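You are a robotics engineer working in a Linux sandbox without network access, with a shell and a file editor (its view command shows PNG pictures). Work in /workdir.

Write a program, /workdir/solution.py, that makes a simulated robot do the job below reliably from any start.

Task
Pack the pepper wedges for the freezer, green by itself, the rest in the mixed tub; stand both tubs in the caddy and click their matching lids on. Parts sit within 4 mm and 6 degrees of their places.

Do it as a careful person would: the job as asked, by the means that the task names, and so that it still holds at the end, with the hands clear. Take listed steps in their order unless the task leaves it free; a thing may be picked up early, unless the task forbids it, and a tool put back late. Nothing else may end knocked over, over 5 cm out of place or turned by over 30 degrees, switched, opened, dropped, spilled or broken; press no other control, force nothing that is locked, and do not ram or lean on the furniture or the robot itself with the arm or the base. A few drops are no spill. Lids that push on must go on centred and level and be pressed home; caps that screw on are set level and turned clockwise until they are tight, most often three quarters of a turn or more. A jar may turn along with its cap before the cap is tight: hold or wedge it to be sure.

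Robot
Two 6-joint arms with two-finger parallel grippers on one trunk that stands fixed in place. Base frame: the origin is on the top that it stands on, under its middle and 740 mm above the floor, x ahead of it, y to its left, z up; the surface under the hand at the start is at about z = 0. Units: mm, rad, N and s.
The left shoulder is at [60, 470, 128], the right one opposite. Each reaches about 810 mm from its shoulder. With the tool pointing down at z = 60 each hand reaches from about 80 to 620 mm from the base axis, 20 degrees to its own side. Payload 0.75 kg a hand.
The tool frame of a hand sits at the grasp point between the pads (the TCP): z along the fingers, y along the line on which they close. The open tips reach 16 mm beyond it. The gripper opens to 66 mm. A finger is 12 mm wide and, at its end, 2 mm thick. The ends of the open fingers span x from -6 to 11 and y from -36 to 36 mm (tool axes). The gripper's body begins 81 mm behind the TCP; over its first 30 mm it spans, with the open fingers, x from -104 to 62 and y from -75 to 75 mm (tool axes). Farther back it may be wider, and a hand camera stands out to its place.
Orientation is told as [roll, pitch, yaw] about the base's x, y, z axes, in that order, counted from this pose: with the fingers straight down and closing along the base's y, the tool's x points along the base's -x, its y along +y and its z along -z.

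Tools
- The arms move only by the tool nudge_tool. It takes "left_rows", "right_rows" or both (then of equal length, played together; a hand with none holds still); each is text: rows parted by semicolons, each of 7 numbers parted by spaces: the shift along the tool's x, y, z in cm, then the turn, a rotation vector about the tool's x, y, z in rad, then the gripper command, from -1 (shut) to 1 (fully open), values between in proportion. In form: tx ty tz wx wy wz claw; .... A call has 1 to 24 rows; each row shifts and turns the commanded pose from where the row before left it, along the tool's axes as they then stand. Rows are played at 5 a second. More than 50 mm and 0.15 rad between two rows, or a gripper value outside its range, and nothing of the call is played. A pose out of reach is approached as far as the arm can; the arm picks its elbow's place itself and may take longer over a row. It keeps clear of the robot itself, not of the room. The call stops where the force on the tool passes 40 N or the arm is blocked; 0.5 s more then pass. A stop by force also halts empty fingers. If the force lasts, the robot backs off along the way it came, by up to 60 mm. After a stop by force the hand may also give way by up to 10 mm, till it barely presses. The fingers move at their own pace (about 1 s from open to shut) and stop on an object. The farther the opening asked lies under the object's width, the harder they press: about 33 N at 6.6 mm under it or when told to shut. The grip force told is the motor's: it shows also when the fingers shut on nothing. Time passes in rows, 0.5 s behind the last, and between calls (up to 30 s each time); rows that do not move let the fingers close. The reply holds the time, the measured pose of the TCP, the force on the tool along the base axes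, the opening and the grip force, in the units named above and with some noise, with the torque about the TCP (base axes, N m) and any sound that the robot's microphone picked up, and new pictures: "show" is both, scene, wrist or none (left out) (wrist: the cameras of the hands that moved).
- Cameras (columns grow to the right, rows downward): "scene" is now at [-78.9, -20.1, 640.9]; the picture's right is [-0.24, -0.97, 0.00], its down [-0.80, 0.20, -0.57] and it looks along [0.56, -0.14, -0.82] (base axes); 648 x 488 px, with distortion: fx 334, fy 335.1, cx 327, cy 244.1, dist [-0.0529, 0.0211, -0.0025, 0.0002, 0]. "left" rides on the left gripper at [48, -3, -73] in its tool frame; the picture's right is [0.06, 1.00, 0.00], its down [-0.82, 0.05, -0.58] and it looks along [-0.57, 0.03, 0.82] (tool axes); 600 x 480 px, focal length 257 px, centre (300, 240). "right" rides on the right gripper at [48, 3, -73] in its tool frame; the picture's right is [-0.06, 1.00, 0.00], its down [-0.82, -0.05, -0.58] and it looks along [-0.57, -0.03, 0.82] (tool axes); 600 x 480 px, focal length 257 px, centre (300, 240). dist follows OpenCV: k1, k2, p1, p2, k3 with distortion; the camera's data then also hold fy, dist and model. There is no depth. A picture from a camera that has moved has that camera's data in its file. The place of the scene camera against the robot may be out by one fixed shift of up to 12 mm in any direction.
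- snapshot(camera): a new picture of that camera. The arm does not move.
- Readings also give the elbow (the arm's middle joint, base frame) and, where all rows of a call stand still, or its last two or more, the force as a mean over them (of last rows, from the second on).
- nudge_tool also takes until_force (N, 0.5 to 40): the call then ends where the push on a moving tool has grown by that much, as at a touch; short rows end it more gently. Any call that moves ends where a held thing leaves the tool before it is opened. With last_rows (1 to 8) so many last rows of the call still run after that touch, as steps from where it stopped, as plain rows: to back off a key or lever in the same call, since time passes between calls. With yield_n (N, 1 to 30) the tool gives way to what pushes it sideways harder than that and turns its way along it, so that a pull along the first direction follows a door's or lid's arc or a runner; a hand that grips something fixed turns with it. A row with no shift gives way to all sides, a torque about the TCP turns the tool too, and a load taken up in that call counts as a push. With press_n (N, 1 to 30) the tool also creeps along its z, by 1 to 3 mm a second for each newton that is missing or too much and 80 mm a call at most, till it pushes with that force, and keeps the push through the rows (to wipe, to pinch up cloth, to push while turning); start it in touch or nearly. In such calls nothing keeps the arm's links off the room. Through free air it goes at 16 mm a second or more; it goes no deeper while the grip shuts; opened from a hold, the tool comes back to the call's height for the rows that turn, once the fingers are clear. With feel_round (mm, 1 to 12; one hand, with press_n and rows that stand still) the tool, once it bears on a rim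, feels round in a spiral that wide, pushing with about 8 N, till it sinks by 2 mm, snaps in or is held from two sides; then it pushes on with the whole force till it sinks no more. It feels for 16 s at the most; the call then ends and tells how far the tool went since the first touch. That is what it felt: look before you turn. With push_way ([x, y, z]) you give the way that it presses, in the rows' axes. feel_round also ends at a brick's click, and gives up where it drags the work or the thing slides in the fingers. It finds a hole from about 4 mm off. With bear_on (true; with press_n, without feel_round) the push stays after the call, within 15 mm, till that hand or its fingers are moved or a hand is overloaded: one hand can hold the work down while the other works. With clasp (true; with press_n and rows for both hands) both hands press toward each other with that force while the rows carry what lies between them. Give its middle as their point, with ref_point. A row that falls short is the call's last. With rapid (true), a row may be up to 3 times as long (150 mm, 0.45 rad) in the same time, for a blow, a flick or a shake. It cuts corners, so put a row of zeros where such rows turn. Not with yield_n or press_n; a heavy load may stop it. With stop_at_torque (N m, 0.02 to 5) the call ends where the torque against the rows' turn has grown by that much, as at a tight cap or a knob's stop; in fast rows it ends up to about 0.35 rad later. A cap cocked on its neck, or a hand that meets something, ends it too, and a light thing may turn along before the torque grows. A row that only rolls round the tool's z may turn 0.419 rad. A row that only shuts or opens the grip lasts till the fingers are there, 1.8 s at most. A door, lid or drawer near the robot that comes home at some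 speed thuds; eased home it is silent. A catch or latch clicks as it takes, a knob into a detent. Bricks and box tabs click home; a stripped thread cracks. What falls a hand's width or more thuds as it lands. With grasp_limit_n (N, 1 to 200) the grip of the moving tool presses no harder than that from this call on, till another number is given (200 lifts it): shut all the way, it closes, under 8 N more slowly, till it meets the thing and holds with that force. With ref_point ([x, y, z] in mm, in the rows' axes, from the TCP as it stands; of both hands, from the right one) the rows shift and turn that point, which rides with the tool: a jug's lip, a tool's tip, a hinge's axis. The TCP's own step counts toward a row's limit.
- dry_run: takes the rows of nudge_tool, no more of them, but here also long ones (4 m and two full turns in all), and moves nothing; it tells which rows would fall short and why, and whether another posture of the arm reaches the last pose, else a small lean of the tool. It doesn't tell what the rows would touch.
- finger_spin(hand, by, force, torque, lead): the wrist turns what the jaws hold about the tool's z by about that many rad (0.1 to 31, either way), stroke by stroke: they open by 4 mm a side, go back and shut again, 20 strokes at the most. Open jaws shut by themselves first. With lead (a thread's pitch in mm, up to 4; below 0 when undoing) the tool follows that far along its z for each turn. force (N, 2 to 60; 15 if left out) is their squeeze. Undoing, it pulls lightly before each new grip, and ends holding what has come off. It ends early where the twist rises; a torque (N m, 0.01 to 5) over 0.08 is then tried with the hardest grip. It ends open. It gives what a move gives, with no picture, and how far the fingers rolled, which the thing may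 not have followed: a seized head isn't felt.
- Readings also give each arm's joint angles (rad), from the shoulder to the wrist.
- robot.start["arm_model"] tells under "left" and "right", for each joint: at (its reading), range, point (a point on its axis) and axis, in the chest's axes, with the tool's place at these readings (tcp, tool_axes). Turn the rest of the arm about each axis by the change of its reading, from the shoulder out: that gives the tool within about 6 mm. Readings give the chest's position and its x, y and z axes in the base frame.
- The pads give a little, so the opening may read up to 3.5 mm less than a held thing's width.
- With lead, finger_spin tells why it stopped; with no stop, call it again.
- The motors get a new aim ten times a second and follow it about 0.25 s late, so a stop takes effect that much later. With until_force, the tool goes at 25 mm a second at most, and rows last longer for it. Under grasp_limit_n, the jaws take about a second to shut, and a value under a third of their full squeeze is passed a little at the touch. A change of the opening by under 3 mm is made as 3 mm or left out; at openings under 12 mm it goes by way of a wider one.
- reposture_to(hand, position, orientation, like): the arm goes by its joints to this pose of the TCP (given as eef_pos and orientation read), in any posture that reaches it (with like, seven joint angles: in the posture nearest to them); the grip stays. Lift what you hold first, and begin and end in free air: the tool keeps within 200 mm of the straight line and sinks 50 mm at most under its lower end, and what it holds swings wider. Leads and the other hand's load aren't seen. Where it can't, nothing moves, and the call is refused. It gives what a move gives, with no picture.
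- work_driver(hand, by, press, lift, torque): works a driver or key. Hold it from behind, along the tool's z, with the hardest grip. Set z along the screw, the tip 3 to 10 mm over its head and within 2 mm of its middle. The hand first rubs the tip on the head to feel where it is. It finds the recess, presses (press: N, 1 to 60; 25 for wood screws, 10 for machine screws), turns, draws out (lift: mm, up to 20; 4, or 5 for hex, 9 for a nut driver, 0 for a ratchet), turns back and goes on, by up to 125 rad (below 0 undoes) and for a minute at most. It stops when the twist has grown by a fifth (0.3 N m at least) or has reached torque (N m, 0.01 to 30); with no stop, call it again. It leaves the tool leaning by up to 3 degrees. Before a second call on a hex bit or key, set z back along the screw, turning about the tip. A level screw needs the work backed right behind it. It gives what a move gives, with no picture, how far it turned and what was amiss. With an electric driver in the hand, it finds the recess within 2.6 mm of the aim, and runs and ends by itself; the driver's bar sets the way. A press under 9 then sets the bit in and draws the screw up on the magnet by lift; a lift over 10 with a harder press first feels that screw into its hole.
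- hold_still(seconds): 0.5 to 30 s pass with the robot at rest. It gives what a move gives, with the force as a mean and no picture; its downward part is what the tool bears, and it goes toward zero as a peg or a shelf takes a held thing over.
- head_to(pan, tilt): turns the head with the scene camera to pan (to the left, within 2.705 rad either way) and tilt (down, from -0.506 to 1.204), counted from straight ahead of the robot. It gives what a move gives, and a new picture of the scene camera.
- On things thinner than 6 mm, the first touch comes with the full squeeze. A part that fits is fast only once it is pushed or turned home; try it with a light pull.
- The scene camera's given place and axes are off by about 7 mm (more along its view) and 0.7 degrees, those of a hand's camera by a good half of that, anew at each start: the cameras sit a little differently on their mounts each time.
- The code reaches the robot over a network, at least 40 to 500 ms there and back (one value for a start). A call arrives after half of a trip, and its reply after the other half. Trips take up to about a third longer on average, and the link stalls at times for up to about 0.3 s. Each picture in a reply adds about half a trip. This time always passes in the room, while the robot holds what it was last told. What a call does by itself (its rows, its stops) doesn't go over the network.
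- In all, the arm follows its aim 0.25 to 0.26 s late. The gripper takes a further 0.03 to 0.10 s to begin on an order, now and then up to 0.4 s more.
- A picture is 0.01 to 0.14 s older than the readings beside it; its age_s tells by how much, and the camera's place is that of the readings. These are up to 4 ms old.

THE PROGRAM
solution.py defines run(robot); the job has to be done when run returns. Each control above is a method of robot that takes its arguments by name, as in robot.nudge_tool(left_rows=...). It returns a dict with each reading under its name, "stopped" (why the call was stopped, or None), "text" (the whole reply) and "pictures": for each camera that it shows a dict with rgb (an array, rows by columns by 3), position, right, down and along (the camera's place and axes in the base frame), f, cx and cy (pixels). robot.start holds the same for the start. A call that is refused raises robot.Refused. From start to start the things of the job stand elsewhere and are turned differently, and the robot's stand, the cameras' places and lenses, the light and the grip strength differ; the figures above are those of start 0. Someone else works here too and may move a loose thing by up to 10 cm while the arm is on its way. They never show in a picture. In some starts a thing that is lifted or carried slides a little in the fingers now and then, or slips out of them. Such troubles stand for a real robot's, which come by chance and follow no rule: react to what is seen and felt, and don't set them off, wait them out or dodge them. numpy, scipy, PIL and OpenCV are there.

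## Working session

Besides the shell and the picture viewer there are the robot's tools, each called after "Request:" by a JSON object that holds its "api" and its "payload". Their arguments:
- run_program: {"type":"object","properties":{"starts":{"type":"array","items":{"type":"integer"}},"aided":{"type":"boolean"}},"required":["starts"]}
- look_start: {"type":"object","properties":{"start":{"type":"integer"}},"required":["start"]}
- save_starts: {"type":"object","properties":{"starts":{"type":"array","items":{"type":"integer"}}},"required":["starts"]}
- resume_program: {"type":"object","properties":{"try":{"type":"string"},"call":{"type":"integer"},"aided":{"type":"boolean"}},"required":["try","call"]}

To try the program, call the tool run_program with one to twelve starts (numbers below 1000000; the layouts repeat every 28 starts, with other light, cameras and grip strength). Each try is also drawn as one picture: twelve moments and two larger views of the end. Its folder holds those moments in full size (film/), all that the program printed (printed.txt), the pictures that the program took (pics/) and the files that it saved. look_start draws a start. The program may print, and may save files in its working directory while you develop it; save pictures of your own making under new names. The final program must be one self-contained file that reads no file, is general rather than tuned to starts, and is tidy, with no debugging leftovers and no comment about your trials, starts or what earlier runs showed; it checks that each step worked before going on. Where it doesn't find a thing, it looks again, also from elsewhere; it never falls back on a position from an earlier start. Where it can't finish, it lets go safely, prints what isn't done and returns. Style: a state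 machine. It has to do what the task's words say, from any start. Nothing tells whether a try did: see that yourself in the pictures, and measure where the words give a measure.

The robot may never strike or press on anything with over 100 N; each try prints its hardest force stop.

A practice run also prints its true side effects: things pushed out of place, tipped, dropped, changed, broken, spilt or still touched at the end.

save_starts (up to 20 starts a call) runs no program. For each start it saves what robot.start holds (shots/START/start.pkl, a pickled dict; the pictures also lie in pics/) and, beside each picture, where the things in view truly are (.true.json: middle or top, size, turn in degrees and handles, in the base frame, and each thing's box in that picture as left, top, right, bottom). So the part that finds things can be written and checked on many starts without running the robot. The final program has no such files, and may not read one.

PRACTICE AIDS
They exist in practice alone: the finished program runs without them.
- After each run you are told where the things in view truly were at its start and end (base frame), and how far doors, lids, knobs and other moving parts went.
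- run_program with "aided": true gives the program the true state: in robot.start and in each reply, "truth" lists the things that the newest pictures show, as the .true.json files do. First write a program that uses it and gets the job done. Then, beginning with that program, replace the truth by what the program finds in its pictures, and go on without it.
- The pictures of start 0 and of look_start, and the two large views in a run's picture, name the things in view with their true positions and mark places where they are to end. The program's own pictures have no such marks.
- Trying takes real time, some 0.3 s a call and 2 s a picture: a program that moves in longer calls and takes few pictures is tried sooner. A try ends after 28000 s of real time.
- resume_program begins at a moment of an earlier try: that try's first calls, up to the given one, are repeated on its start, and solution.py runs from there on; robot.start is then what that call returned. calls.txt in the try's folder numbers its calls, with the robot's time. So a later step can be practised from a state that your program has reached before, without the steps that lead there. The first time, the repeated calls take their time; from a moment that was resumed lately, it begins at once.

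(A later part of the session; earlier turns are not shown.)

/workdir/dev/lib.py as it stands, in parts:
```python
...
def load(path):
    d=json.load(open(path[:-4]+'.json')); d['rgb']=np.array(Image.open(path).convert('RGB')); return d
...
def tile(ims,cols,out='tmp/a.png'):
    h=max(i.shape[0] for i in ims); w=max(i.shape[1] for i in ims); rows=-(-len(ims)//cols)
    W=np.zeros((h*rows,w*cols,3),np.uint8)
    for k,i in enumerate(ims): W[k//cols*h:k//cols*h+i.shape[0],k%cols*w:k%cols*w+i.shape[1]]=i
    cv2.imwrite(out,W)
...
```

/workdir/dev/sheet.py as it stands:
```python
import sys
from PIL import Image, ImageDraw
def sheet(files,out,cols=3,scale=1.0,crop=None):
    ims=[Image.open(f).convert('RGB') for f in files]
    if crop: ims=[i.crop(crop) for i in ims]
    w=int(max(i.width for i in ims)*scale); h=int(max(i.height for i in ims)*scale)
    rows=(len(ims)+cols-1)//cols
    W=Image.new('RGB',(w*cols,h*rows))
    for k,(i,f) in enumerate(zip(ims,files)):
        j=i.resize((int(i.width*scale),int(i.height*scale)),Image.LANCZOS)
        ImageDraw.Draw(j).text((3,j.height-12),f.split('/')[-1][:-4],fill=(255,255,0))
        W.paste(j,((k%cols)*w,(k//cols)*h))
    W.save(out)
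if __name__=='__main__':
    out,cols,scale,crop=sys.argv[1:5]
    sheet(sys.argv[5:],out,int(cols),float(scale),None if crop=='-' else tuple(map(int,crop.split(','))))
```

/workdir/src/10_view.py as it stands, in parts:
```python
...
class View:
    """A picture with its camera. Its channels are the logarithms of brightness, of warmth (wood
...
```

```bash
cd /workdir; grep -n "^\[\|Setback" runs/015_start0/printed.txt | cut -c1-120 | head -60; n=$(grep -n "pick_tub" runs/015_start0/printed.txt | head -1 | cut -d: -f1); tail -n +$n runs/015_start0/printed.txt | head -125 | cut -c1-200
```

```text
1:[0] t=0 survey right 
5:[3] t=7 measure right 
19:[12] t=23 survey right 
22:[14] t=27 pick_wedge right ('mixed', array([254.6,  31.4,  12. ]))
36:[25] t=47 drop_wedge right 
47:[33] t=61 pick_wedge right ('green', array([205.5,   1.7,  11.9]))
56:[41] t=74 drop_wedge right 
67:[49] t=88 pick_wedge left ('green', array([303.1, 234.9,  12. ]))
80:[59] t=105 relay_wedge left 
85:[63] t=113 pick_wedge left ('mixed', array([150.3, 135.6,  12. ]))
95:[71] t=129 relay_wedge left 
100:[75] t=139 pick_wedge left ('mixed', array([400.6,  94.4,  12. ]))
112:[85] t=158 relay_wedge left 
117:[89] t=166 pick_wedge left ('green', array([398.3,  53.8,  16.9]))
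128:[99] t=182 relay_wedge left 
134:[104] t=194 pick_wedge right ('green', array([250.,  10.,  18.]))
145:[114] t=209 drop_wedge right 
155:[121] t=220 pick_wedge right ('mixed', array([230.,  60.,  18.]))
168:[131] t=237 drop_wedge right 
178:[138] t=250 pick_wedge right ('mixed', array([304.6, -25. ,   6.9]))
191:[148] t=264 drop_wedge right 
201:[155] t=275 pick_wedge right ('green', array([304.2,  23.9,  16.9]))
213:[164] t=288 drop_wedge right 
225:[173] t=302 survey right 
228:[175] t=306 pick_tub right 
244:[185] t=323 set_tub right 
254:Setback: the green tub is not where it was
255:[195] t=338 recover right 
256:[195] t=338 survey right 
259:[197] t=342 pick_tub right 
275:[207] t=359 set_tub right 
288:[218] t=376 survey right 
291:[222] t=386 sight_tub right 
295:[224] t=389 pick_lid right 
308:[232] t=402 press_lid right 
322:[244] t=422 check_lid right 
324:[246] t=424 survey right 
327:[250] t=432 sight_tub right 
331:Setback: the mixed tub does not stand in its well
332:[252] t=436 recover right 
333:[252] t=436 survey right 
336:[256] t=446 pick_tub right 
343:Setback: the caddy is not in clear view
344:[262] t=457 recover right 
347:[264] t=460 survey right 
350:[268] t=470 pick_tub right 
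357:Setback: the caddy is not in clear view
358:[275] t=483 recover right 
359:[275] t=483 survey right 
361:Setback: the right hand stopped in row 3 (right hand): the force on the tool passed its limit at 40 N (the readings 
362:[276] t=484 recover right 
365:[278] t=487 survey right 
368:[282] t=498 pick_tub right 
375:Setback: the caddy is not in clear view
376:[289] t=511 recover right 
[175] t=306 pick_tub right 
     176 to [ 163.2 -114.2  135. ] 2 miss [ 1.2 -0.4 -0.1] 0.2 lean 0 tw -0.0 F [-3.6, -12.2, -2.0]
     level tilt [-1.8  0.4  0. ] rise -2.2 trust 13 merit 0.65
     sight caddy True [ 166.4 -116.1    0.2] [ 0.4 -5.1]
     178 to [ 153.6 -270.5  125. ] 2 miss [-1.6 -1.2 -0.6] 0.3 lean 0 tw -0.0 F [4.9, 12.2, 0.0]
     level tilt [-1.6  1.9  0. ] rise 1.1 trust 8 merit 0.57
     sight green tub True [ 153.5 -270.7   -0.3] [-2.5 -4.7]
     level tilt [-1.6  1.9  0. ] rise 1.1 trust 8 merit 0.57
     sight green tub True [ 153.5 -270.8   -0.2] [-2.5 -4.8]
     180 to [ 193.1 -306.2   95.4] 2 miss [-2.6 -2.3 -1.4] 0.5 lean 7 tw 0.0 F [-3.0, -0.8, 3.6]
     level tilt [-3.6 -1.7  0. ] rise 2.2 trust 9 merit 0.48
     sight green tub True [ 154.6 -266.5   -0.3] [-1.4 -0.5]
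     182 to [ 192.3 -300.    73. ] 1 miss [-1.6 -0.6 -0.4] 0.1 lean 7 tw -0.0 F [1.4, -1.6, 6.5]
     183 to [ 190.4 -298.1   50.7] 1 miss [-1.6 -0.6 -0.9] 0.8 lean 7 tw -0.0 F [1.3, -0.7, 7.1]
     grip (0, 200) 2.9
     185 to [ 188.3 -298.8   79.5] 1 miss [-0.3 -0.4 -0.6] 0.0 lean 7 tw -0.0 F [1.5, 1.0, -10.7]
[185] t=323 set_tub right 
     186 to [ 264.2 -140.6   88. ] 3 miss [-0.6 -3.3 -3.1] 0.6 lean 7 tw 0.1 F [-3.4, -6.9, 0.2]
     load shift [-0.7 -1.4  2.4] [-0.6 -0.1 -0. ]
     188 to [ 266.4 -134.9   74.7] 1 miss [ 0.5  1.3 -0.8] 0.3 lean 8 tw 0.1 F [-6.8, -10.5, -0.5]
     189 to [ 266.4 -134.9   74.7] 1 miss [ 0.2 -0.6 -0.1] 0.2 lean 8 tw 0.1 F [8.3, 13.0, -3.7]
     190 to [ 266.4 -134.9   48.7] 1 miss [ 1.2 -0.1  3. ] 0.2 lean 8 tw 0.1 F [3.9, 0.3, 16.1]
     press (1, 1) False moved [-0.7 -0.7  0.1] F [-1.7, -1.7, 0.5]
     grip (20.9,) 20.9
     193 to [ 271.6 -138.    91.3] 1 miss [-0.5 -0.7 -5.6] 1.1 lean 8 tw 0.1 F [0.4, 0.4, -9.0]
     194 to [ 224.9 -113.7  125. ] 2 miss [-0.6 -2.7  0.1] 0.2 lean 0 tw -0.0 F [0.3, 0.8, -8.3]
Setback: the green tub is not where it was
[195] t=338 recover right 
[195] t=338 survey right 
     196 to [ 280. -490.  260.] 2 miss [-2.9 -0.4 -0.1] 0.9 lean 0 tw 0.1 F [-7.6, 0.8, -7.1]
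     wedges [] leaflets [array([ 478.8, -100. ]), array([487.5, 515. ])]
[197] t=342 pick_tub right 
     198 to [ 163.2 -115.   135. ] 2 miss [-0.9  0.8  0.4] 0.4 lean 0 tw -0.0 F [-2.6, -12.4, -1.7]
     level tilt [-2.5 -0.   0. ] rise -1.6 trust 14 merit 0.56
     sight caddy True [ 166.6 -116.9   -0.2] [ 0.6 -4.9]
     200 to [ 326.1 -268.1  125. ] 2 miss [1.4 2.2 1. ] 0.4 lean 0 tw -0.0 F [-9.9, -6.5, -3.4]
     level tilt [-2.4  2.1  0. ] rise 0.8 trust 9 merit 0.58
     sight mixed tub True [ 325.8 -268.    -0.2] [-2.2 -4. ]
     level tilt [-2.4  2.1  0. ] rise 0.8 trust 9 merit 0.58
     sight mixed tub True [ 325.7 -267.9   -0.2] [-2.3 -3.9]
     202 to [ 354.8 -312.4   95.4] 2 miss [ 0.9  0.9 -0.4] 0.2 lean 7 tw 0.1 F [0.1, 1.6, 6.4]
     level tilt [-3.2 -2.   0. ] rise 1.7 trust 10 merit 0.51
     sight mixed tub True [ 327.3 -264.5   -0.3] [-0.7 -0.5]
     204 to [ 355.1 -306.6   73. ] 1 miss [-0.6  1.6 -1.7] 0.6 lean 7 tw 0.1 F [0.5, -1.5, 4.6]
     205 to [ 353.7 -304.3   50.7] 1 miss [-0.8  1.4 -1.6] 0.6 lean 7 tw 0.1 F [1.5, 0.1, 6.4]
     grip (0, 200) 1.9
     207 to [ 352.4 -302.8   77.4] 1 miss [-0.6 -0.2 -1.1] 0.2 lean 7 tw 0.1 F [0.2, 1.4, -9.8]
[207] t=359 set_tub right 
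     208 to [ 143.9 -145.1   85.4] 3 miss [ 1.2 -0.1 -2.1] 0.6 lean 7 tw -0.5 F [0.0, 0.2, 6.0]
     load shift [ 1.  -0.9  3.5] [-1.7  0.3  0. ]
     210 to [ 143.8 -145.6   70.7] 1 miss [ 0.4  0.1 -1.9] 0.3 lean 8 tw -0.5 F [-0.5, 1.5, 6.3]
     211 to [ 143.8 -145.6   70.7] 1 miss [-0.5 -1.2 -1.9] 0.7 lean 8 tw -0.5 F [2.3, 6.8, -7.5]
     212 to [ 143.8 -145.6   70.7] 1 miss [-0.3  0.   0.1] 0.6 lean 8 tw -0.5 F [3.8, 11.7, -3.5]
     213 to [ 143.8 -145.6   44.7] 1 miss [1.  3.3 4.4] 0.8 lean 8 tw -0.5 F [3.6, 0.2, 19.0]
     press (1, 1) False moved [-0.6 -1.3  0.2] F [-0.8, -2.0, 2.2]
     grip (19.9,) 19.7
     216 to [ 147.5 -148.7   89.1] 1 miss [ 0.6 -0.5 -3.4] 1.0 lean 9 tw -0.4 F [0.4, 0.4, -9.8]
     217 to [ 110.6 -114.6  125. ] 2 miss [-1.4 -1.6  0.5] 0.4 lean 12 tw -0.5 F [-1.4, -12.4, -3.8]
     level tilt [-0.4  0.6  0. ] rise -1.4 trust 4 merit 0.43
     sight mixed tub True [ 109.6 -113.9    3.8] [ 1.6 -3.9]
[218] t=376 survey right 
     219 to [ 280. -490.  260.] 2 miss [-3.2  2.  -2.4] 0.9 lean 0 tw 0.1 F [-8.3, 1.9, -8.8]
     wedges [] leaflets [array([ 480.4, -102.4]), array([475.5, 527.2])]
[222] t=386 sight_tub right 
     223 to [ 224.5 -116.7  121. ] 2 miss [ 1.5 -0.   0.7] 0.2 lean 0 tw -1.1 F [-4.2, -12.0, -1.9]
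     level tilt [-1.7  0.5  0. ] rise -0.6 trust 6 merit 0.44
     sight green tub True [ 223.7 -118.     3.1] [-0.3 -4. ]
[224] t=389 pick_lid right 
     225 to [ 434.5 -403.7   95. ] 2 miss [-2.7  0.5 -1.9] 0.3 lean 0 tw 0.3 F [-13.1, -0.8, -2.7]
     level tilt [-2.5 -0.3  0. ] rise 3.5 trust 3 merit 0.91
     sight green tub's lid True [ 436.9 -402.2   -1.6] [-0.1 -2.2]
     level tilt [-2.5 -0.4  0. ] rise 3.5 trust 3 merit 0.91
     sight green tub's lid True [ 437.2 -402.1   -1.1] [ 0.2 -2.1]
     227 to [ 440.2 -401.8   71.9] 3 miss [-0.5  2.1  1.2] 0.5 lean 0 tw -0.1 F [2.6, 0.3, 5.0]
     level tilt [-2.2 -0.7  0. ] rise 3.1 trust 4 merit 0.90
     sight green tub's lid True [ 437.  -401.5   -0.4] [ 0.  -1.5]
     229 to [ 440.  -401.4   50.6] 1 miss [-0.3  0.4 -0.7] 0.4 lean 0 tw -0.1 F [2.3, 0.9, 6.5]
     230 to [ 440.  -401.4   28.6] 1 miss [ 0.3  0.5 -0.4] 0.1 lean 0 tw -0.1 F [2.3, 0.3, 9.0]
     grip (0, 200) 11.8
     232 to [ 440.4 -401.2   58.2] 1 miss [ 1.2  0.4 -0.7] 0.3 lean 0 tw -0.1 F [0.3, 0.9, -10.4]
[232] t=402 press_lid right 
     233 to [ 226.  -116.7  121.9] 2 miss [-0.5  0.1  0.5] 0.5 lean 0 tw -1.1 F [-5.7, -13.0, -3.6]
     load shift [ 0.3 -0.3  0.3] [-0.3 -0.1  0. ]
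     235 to [ 226.8 -117.7  102.4] 1 miss [ 1.5 -1.5 -0.7] 0.4 lean 0 tw -1.1 F [0.3, 0.7, 5.7]
     236 to [ 226.8 -117.7   97.4] 1 miss [-0.7 -0.9 -1.6] 0.6 lean 0 tw -1.1 F [2.4, 2.1, 5.4]
     237 to [ 226.8 -117.7   93.4] 1 miss [-0.4  1.  -1. ] 0.1 lean 0 tw -1.1 F [2.0, 0.8, 6.3]
     238 to [ 226.8 -117.7   90.4] 1 miss [-0.7  0.  -2. ] 0.3 lean 0 tw -1.1 F [2.1, 4.0, 5.0]
     239 to [ 226.8 -117.7   80.4] 1 miss [ 0.1 -0.8 -1.3] 0.2 lean 0 tw -1.1 F [0.5, 1.4, 6.2]
     press (5, 1) False moved [ 0.5  0.8 -1.4] F [-1.2, -0.9, 8.9]
   ! 241 nudge_tool None snap
     press (15, 2) True moved [ 0.5  1.2 -1.2] F [0.1, 0.9, 19.8]
     press (1, 1) False moved [-0.7 -1.3  0.1] F [-2.8, -2.6, 1.2]
     grip (25.8,) 25.7
     244 to [ 227.  -118.1  116.8] 1 miss [-0.6 -1.8 -7. ] 1.5 lean 0 tw -1.1 F [0.0, 1.1, -8.8]
[244] t=422 check_lid right 
     245 to [ 226.  -116.7  136.9] 1 miss [ 0.8 -0.9  1.4] 0.4 lean 0 tw -1.1 F [2.5, 1.8, -7.2]
[246] t=424 survey right 
     247 to [ 280. -490.  260.] 2 miss [-1.3  2.4  0.6] 0.5 lean 0 tw 0.1 F [-7.1, 2.7, -9.3]
     wedges [] leaflets [array([ 480.8, -102.3]), array([475.4, 527.7])]
[250] t=432 sight_tub right 
     251 to [ 115.2 -114.1  121. ] 2 miss [-4.1 -1.5  1.4] 0.1 lean 16 tw -1.3 F [-3.1, -11.4, -1.4]
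     level tilt [-1.7  1.1  0. ] rise -2.4 trust 2 merit 0.42
     sight mixed tub True [ 108.2 -117.9    4.7] [ 0.2 -2.9]
Setback: the mixed tub does not stand in its well
[252] t=436 recover right 
[252] t=436 survey right 
     253 to [ 280. -490.  260.] 2 miss [-3.   1.7 -1.3] 0.8 lean 0 tw 0.1 F [-8.8, 1.9, -8.4]
     wedges [] leaflets [array([ 481.1, -102.3]), array([476. , 526.9])]
[256] t=446 pick_tub right 
     257 to [ 165.2 -113.9  135. ] 2 miss [-2.  -2.2 -2.1] 0.7 lean 0 tw -0.0 F [-3.3, -11.2, -2.6]
     sight caddy False [337.7 529.6   0. ] [171.7 647.6]
     259 to [335.3 479.6 135. ] 2 miss [ -62.6 -209.3  -19.1] 7.3 lean 67 tw 0.0 F [0.2, 0.9, 4.1]
     sight caddy False [328.9 552.2   0. ] [162.9 670.2]
     261 to [327.  502.3 135. ] 2 miss [ -61.4 -216.6  -40.3] 2.6 lean 67 tw 0.0 F [3.9, 13.0, -0.1]
     sight caddy False [329.8 563.2   0. ] [163.8 681.2]
Setback: the caddy is not in clear view
[262] t=457 recover right 
     grip (49.8,) 49.9
     264 to [263.7 285.3  83.3] 1 miss [ 0.1  0.2 31.2] 2.1 lean 64 tw -0.0 F [6.7, 28.5, -4.0]
[264] t=460 survey right 
     265 to [ 280. -490.  260.] 2 miss [-6.  -5.7 -4.6] 3.0 lean 0 tw 0.1 F [-7.3, 3.5, -8.9]
     wedges [] leaflets [array([ 480. , -102.5]), array([475.6, 527.1])]
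[268] t=470 pick_tub right 
     270 to [327.9 513.2 135. ] 2 miss [ -60.2 -229.8  -25. ] 3.6 lean 68 tw 0.0 F [-1.1, -5.2, 3.8]
     sight caddy False [327.5 563.4   0. ] [161.5 681.4]
```

```bash
cd /workdir && ls runs/015_start0/pics/*.png | tail -42 | xargs -n1 basename | tr '\n' ' '; cd runs/015_start0/pics; python3 ../../../dev/sheet.py /workdir/tmp/a.png 3 1.0 - 186_right.png 194_right.png 208_right.png 217_right.png 223_right.png 233_right.png 245_right.png 251_right.png 257_right.png || ls | tail -80
```

```text
209_scene.png 211_right.png 213_right.png 215_right.png 222_right.png 230_right.png 233_scene.png 235_right.png 237_right.png 239_right.png 246_right.png 255_right.png 257_scene.png 258_scene.png 259_scene.png 261_right.png 263_right.png 265_right.png 272_right.png 284_right.png 286_scene.png 287_scene.png 288_scene.png 290_right.png 292_scene.png 293_scene.png 294_scene.png 296_right.png 298_right.png 300_right.png 304_scene.png 305_scene.png 306_scene.png 309_right.png 311_right.png 313_right.png 318_scene.png 319_scene.png 320_scene.png 323_right.png 325_right.png 327_right.png 213_right.json
213_right.png
215_right.json
215_right.png
222_right.json
222_right.png
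230_right.json
230_right.png
233_scene.json
233_scene.png
235_right.json
235_right.png
237_right.json
237_right.png
239_right.json
239_right.png
246_right.json
246_right.png
255_right.json
255_right.png
257_scene.json
257_scene.png
258_scene.json
258_scene.png
259_scene.json
259_scene.png
261_right.json
261_right.png
263_right.json
263_right.png
265_right.json
265_right.png
272_right.json
272_right.png
284_right.json
284_right.png
286_scene.json
286_scene.png
287_scene.json
287_scene.png
288_scene.json
288_scene.png
290_right.json
290_right.png
292_scene.json
292_scene.png
293_scene.json
293_scene.png
294_scene.json
294_scene.png
296_right.json
296_right.png
298_right.json
298_right.png
300_right.json
300_right.png
304_scene.json
304_scene.png
305_scene.json
305_scene.png
306_scene.json
306_scene.png
309_right.json
309_right.png
311_right.json
311_right.png
313_right.json
313_right.png
318_scene.json
318_scene.png
319_scene.json
319_scene.png
320_scene.json
320_scene.png
323_right.json
323_right.png
325_right.json
325_right.png
327_right.json
327_right.pngTraceback (most recent call last):
  File "/workdir/runs/015_start0/pics/../../../dev/sheet.py", line 16, in <module>
    sheet(sys.argv[5:],out,int(cols),float(scale),None if crop=='-' else tuple(map(int,crop.split(','))))
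    ~~~~~^^^^^^^^^^^^^^^^^^^^^^^^^^^^^^^^^^^^^^^^^^^^^^^^^^^^^^^^^^^^^^^^^^^^^^^^^^^^^^^^^^^^^^^^^^^^^^^^
  File "/workdir/runs/015_start0/pics/../../../dev/sheet.py", line 4, in sheet
    ims=[Image.open(f).convert('RGB') for f in files]
         ~~~~~~~~~~^^^
    fp = builtins.open(filename, "rb")
FileNotFoundError: [Errno 2] No such file or directory: '186_right.png'
```

```bash
cd /workdir/runs/015_start0/pics; python3 ../../../dev/sheet.py /workdir/tmp/a.png 3 1.0 - 222_right.png 230_right.png 246_right.png 255_right.png 261_right.png 272_right.png 284_right.png 290_right.png 286_scene.png; sed -n 215,235p ../calls.txt | cut -c1-100
```

```text
215 372.7 s nudge_tool
216 374.5 s nudge_tool
217 376.4 s nudge_tool
218 376.5 s snapshot
219 380.0 s nudge_tool
220 381.1 s head_to
221 383.5 s head_to
222 385.6 s head_to
223 389.2 s nudge_tool
224 389.3 s snapshot
225 392.4 s nudge_tool
226 392.5 s snapshot
227 395.1 s nudge_tool
228 395.2 s snapshot
229 397.0 s nudge_tool
230 398.6 s nudge_tool
231 400.0 s nudge_tool
232 401.8 s nudge_tool
233 406.5 s nudge_tool
234 406.6 s snapshot
235 408.4 s nudge_tool
```

View /workdir/tmp/a.png

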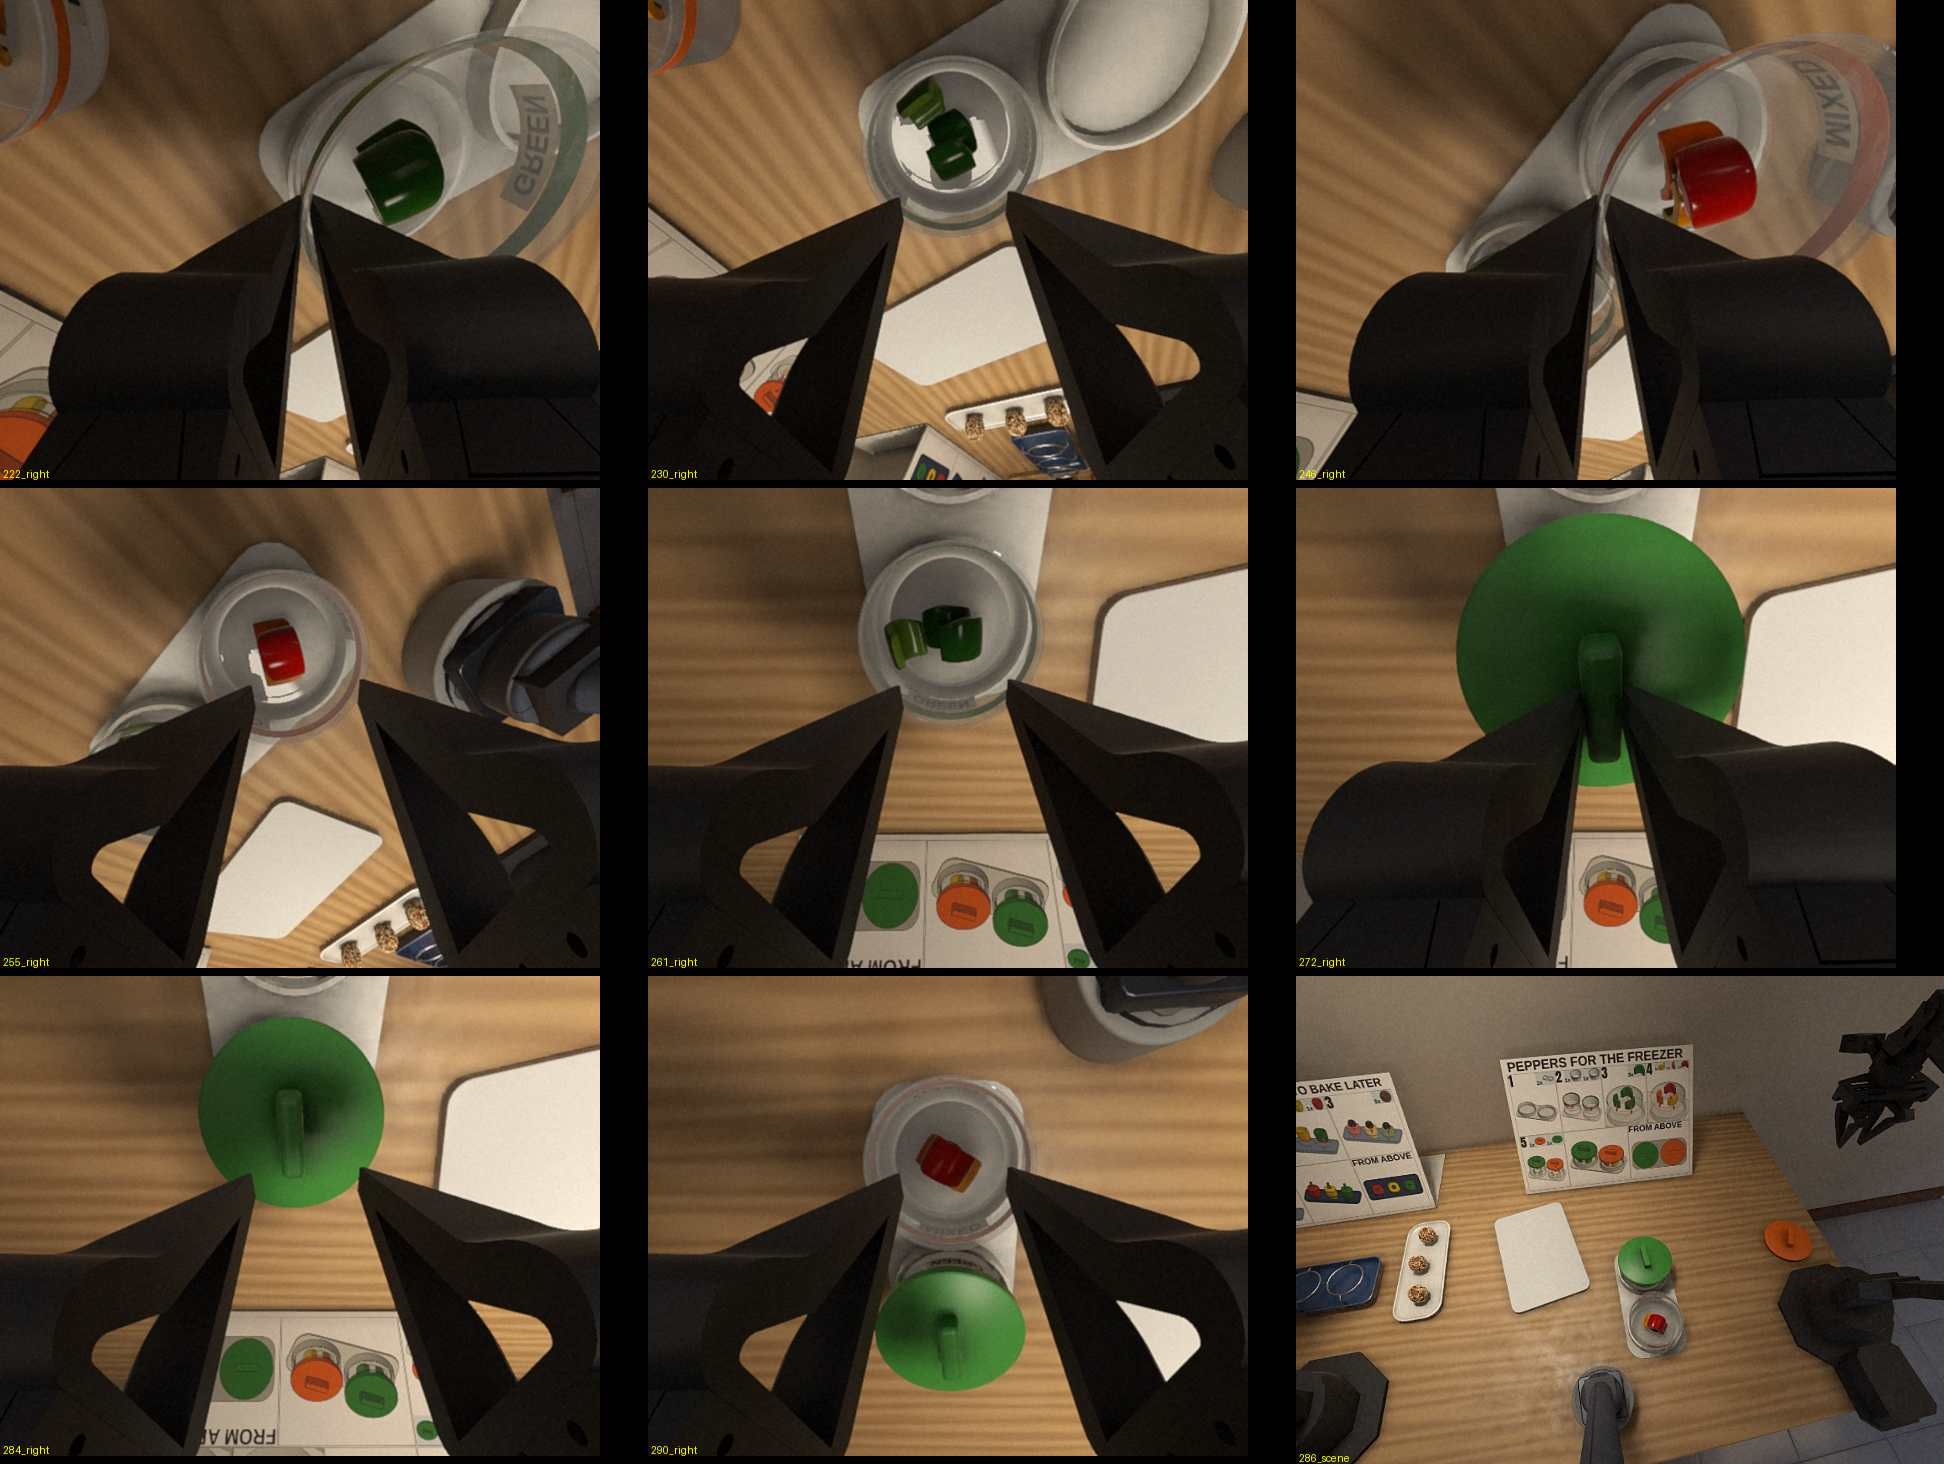

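```bash
cd /workdir; cat > dev/t.py <<'EOF'
from lib import *
ims=[]
for f,c in (('230',(305,145)),('255',(283,165)),('261',(303,145)),('290',(302,185))):
    v=View(load(f'runs/015_start0/pics/{f}_right.png')); sl=slice(c[1]-110,c[1]+110),slice(c[0]-110,c[0]+110)
    ch=v.channels[sl]; up=lambda a:cv2.resize(np.clip(a,0,255).astype(np.uint8),None,fx=2.25,fy=2.25,interpolation=cv2.INTER_CUBIC)
    g=lambda a:np.dstack([a]*3)
    ims+=[up(v.rgb[sl][...,::-1]*1.4),up(g((ch[...,0]-np.median(ch[...,0]))*250+128)),up(g((ch[...,1]-.1)*300)),up(g(ch[...,2]*700+128))]
tile(ims,4)
EOF
python3 dev/t.py
```

```text
(no output)
```

View /workdir/tmp/a.png

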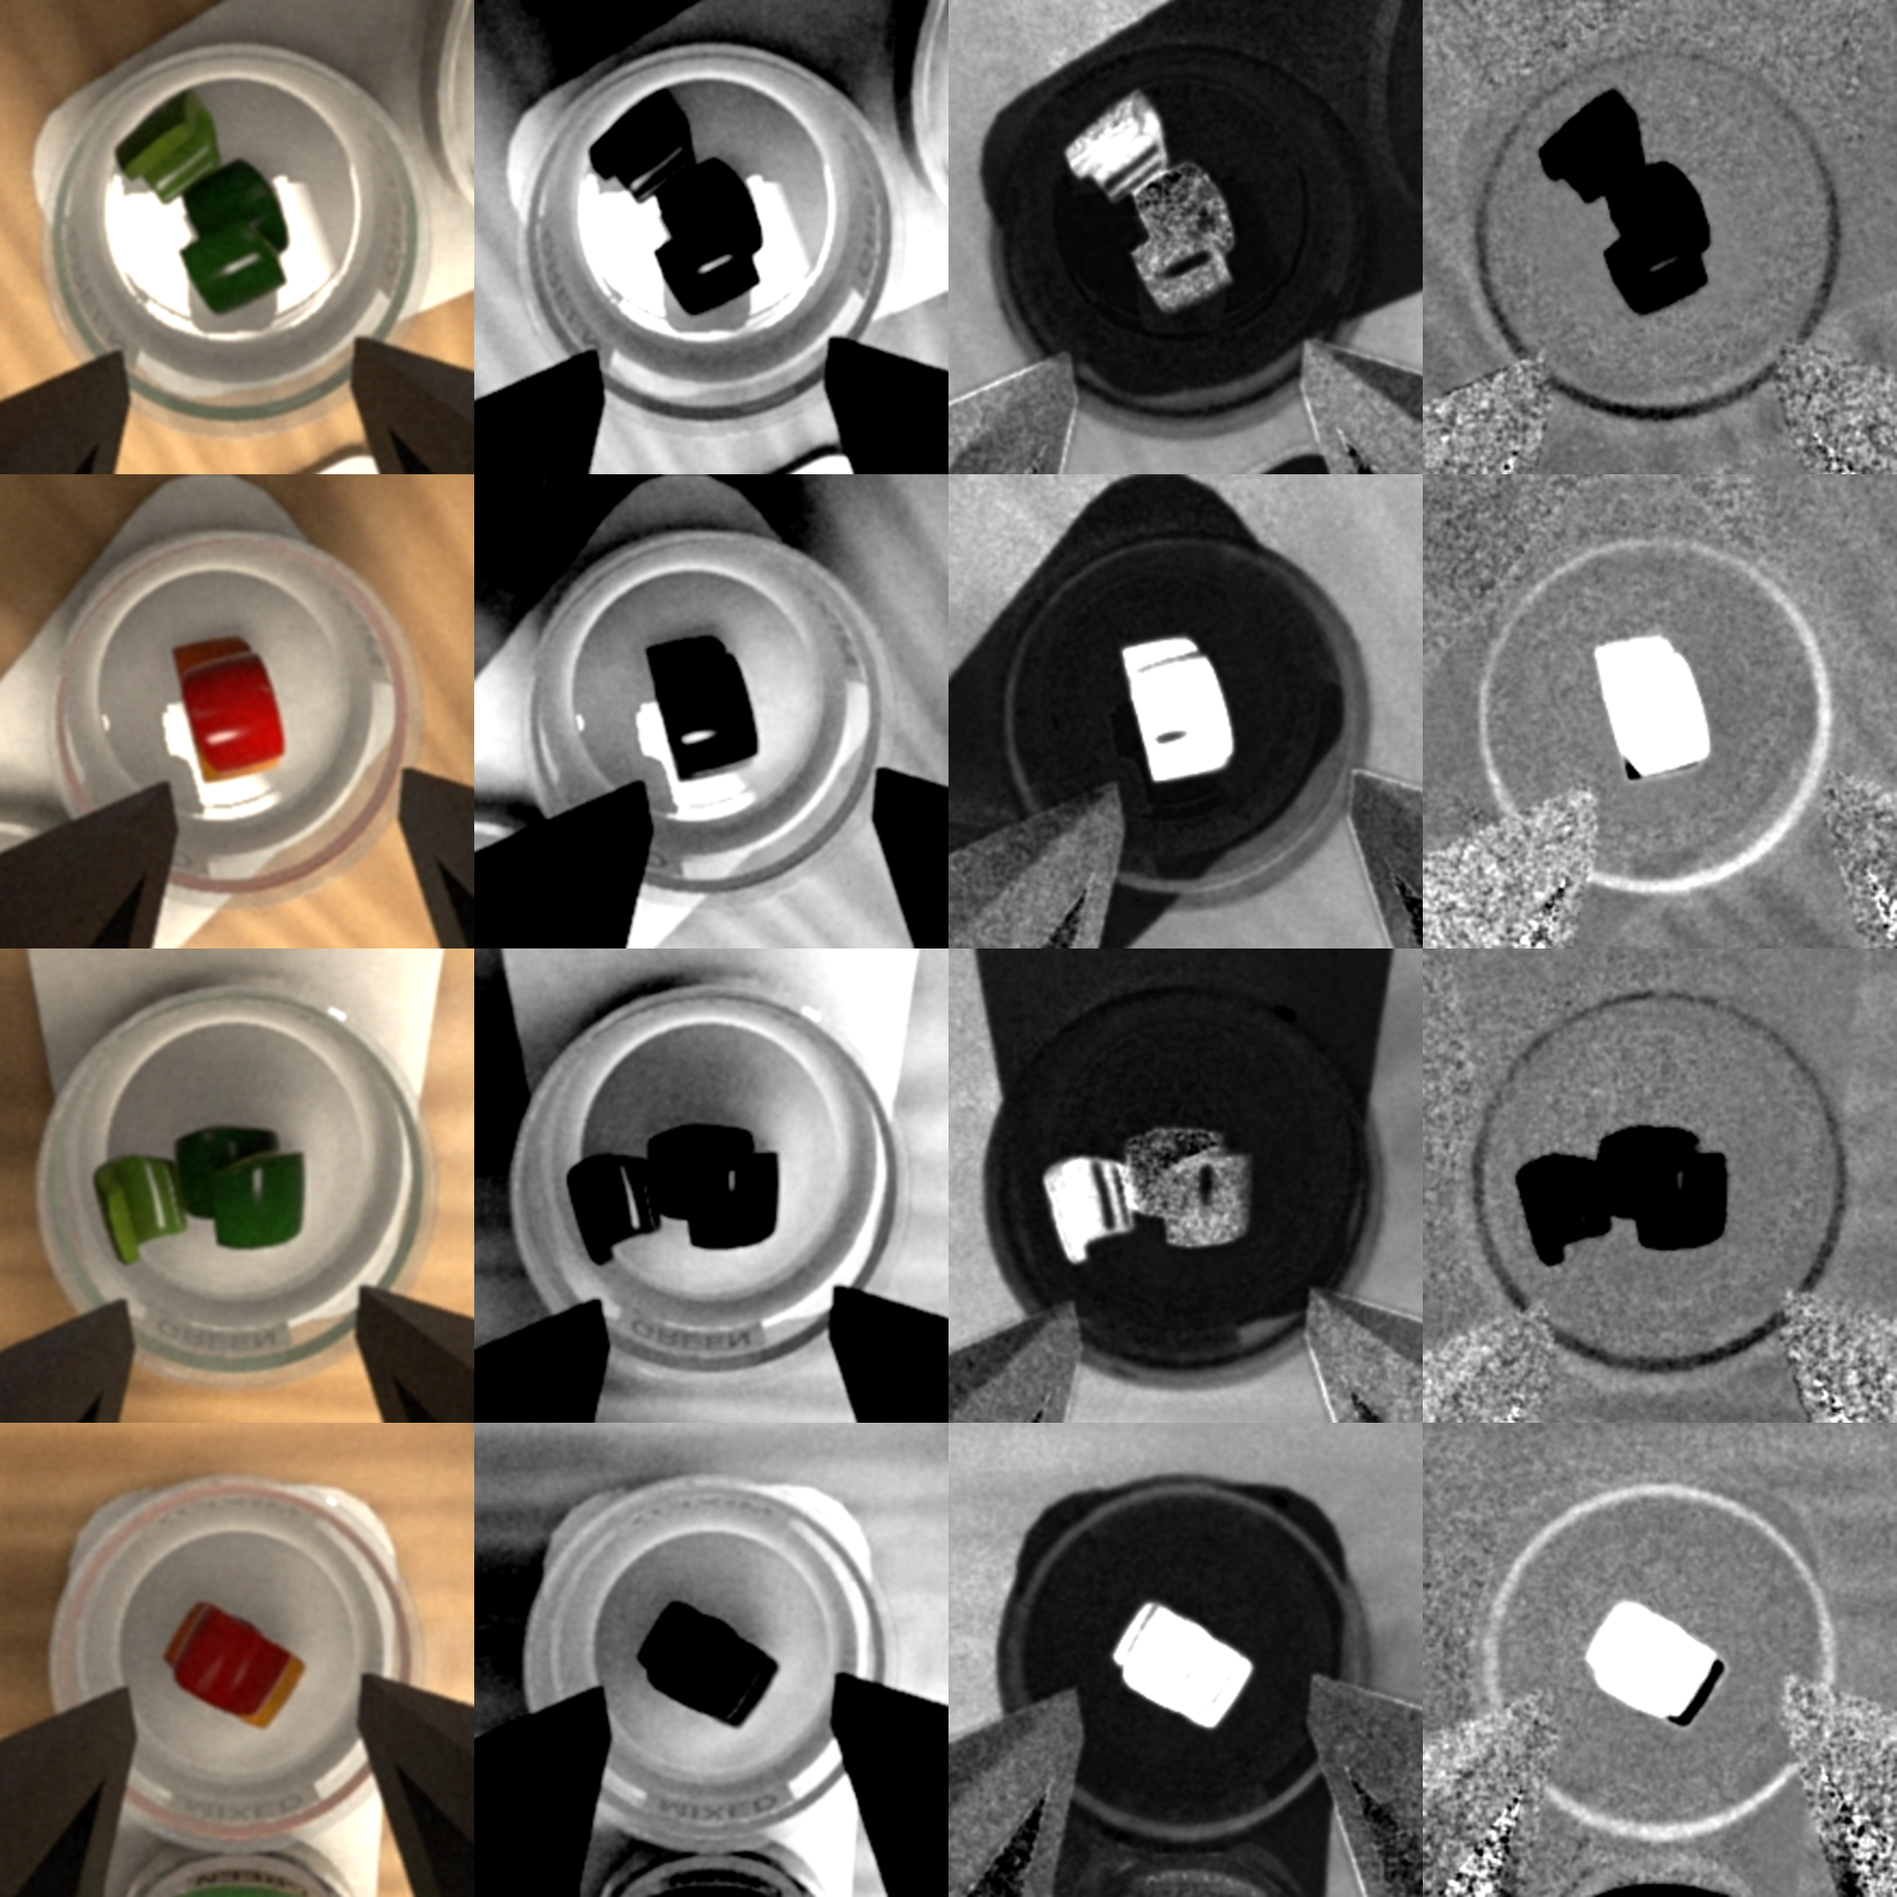

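```bash
cd /workdir; ls; ls runs; wc -l src/*.py dev/*.py; cat build.sh
```

```text
__pycache__
build.sh
dev
pics
runs
shots
solution.py
src
start0
tmp
003_start3
004_start0
005_start0
006_start0
007_start0
008_start0
009_start19
010_start19
010_start26
011_start26
012_start26
013_start0
014_start0
015_start0
     7 src/00_head.py
   244 src/10_view.py
   289 src/20_arm.py
   212 src/30_things.py
    87 src/40_wedges.py
   165 src/50_table.py
   100 src/60_grasps.py
   507 src/70_job.py
    29 dev/an1.py
    40 dev/base.py
   101 dev/base2.py
    35 dev/collect.py
    10 dev/feat.py
    46 dev/geo_caddy.py
    42 dev/geo_fing.py
    23 dev/geo_lid.py
    34 dev/geo_tub.py
    28 dev/geo_wedge.py
    53 dev/hook.py
    24 dev/kin.py
    20 dev/lag.py
    19 dev/layouts.py
    51 dev/lib.py
    20 dev/plot.py
    13 dev/prof.py
    16 dev/sheet.py
     8 dev/t.py
    20 dev/t2.py
    14 dev/t_scene.py
    11 dev/t_survey.py
    18 dev/x1.py
  2286 total
#!/bin/bash
# build.sh [extra files]: solution.py = src parts (+ extras)
cd /workdir; cat src/[0-9]*.py "$@" > solution.py; python3 -m py_compile solution.py
```

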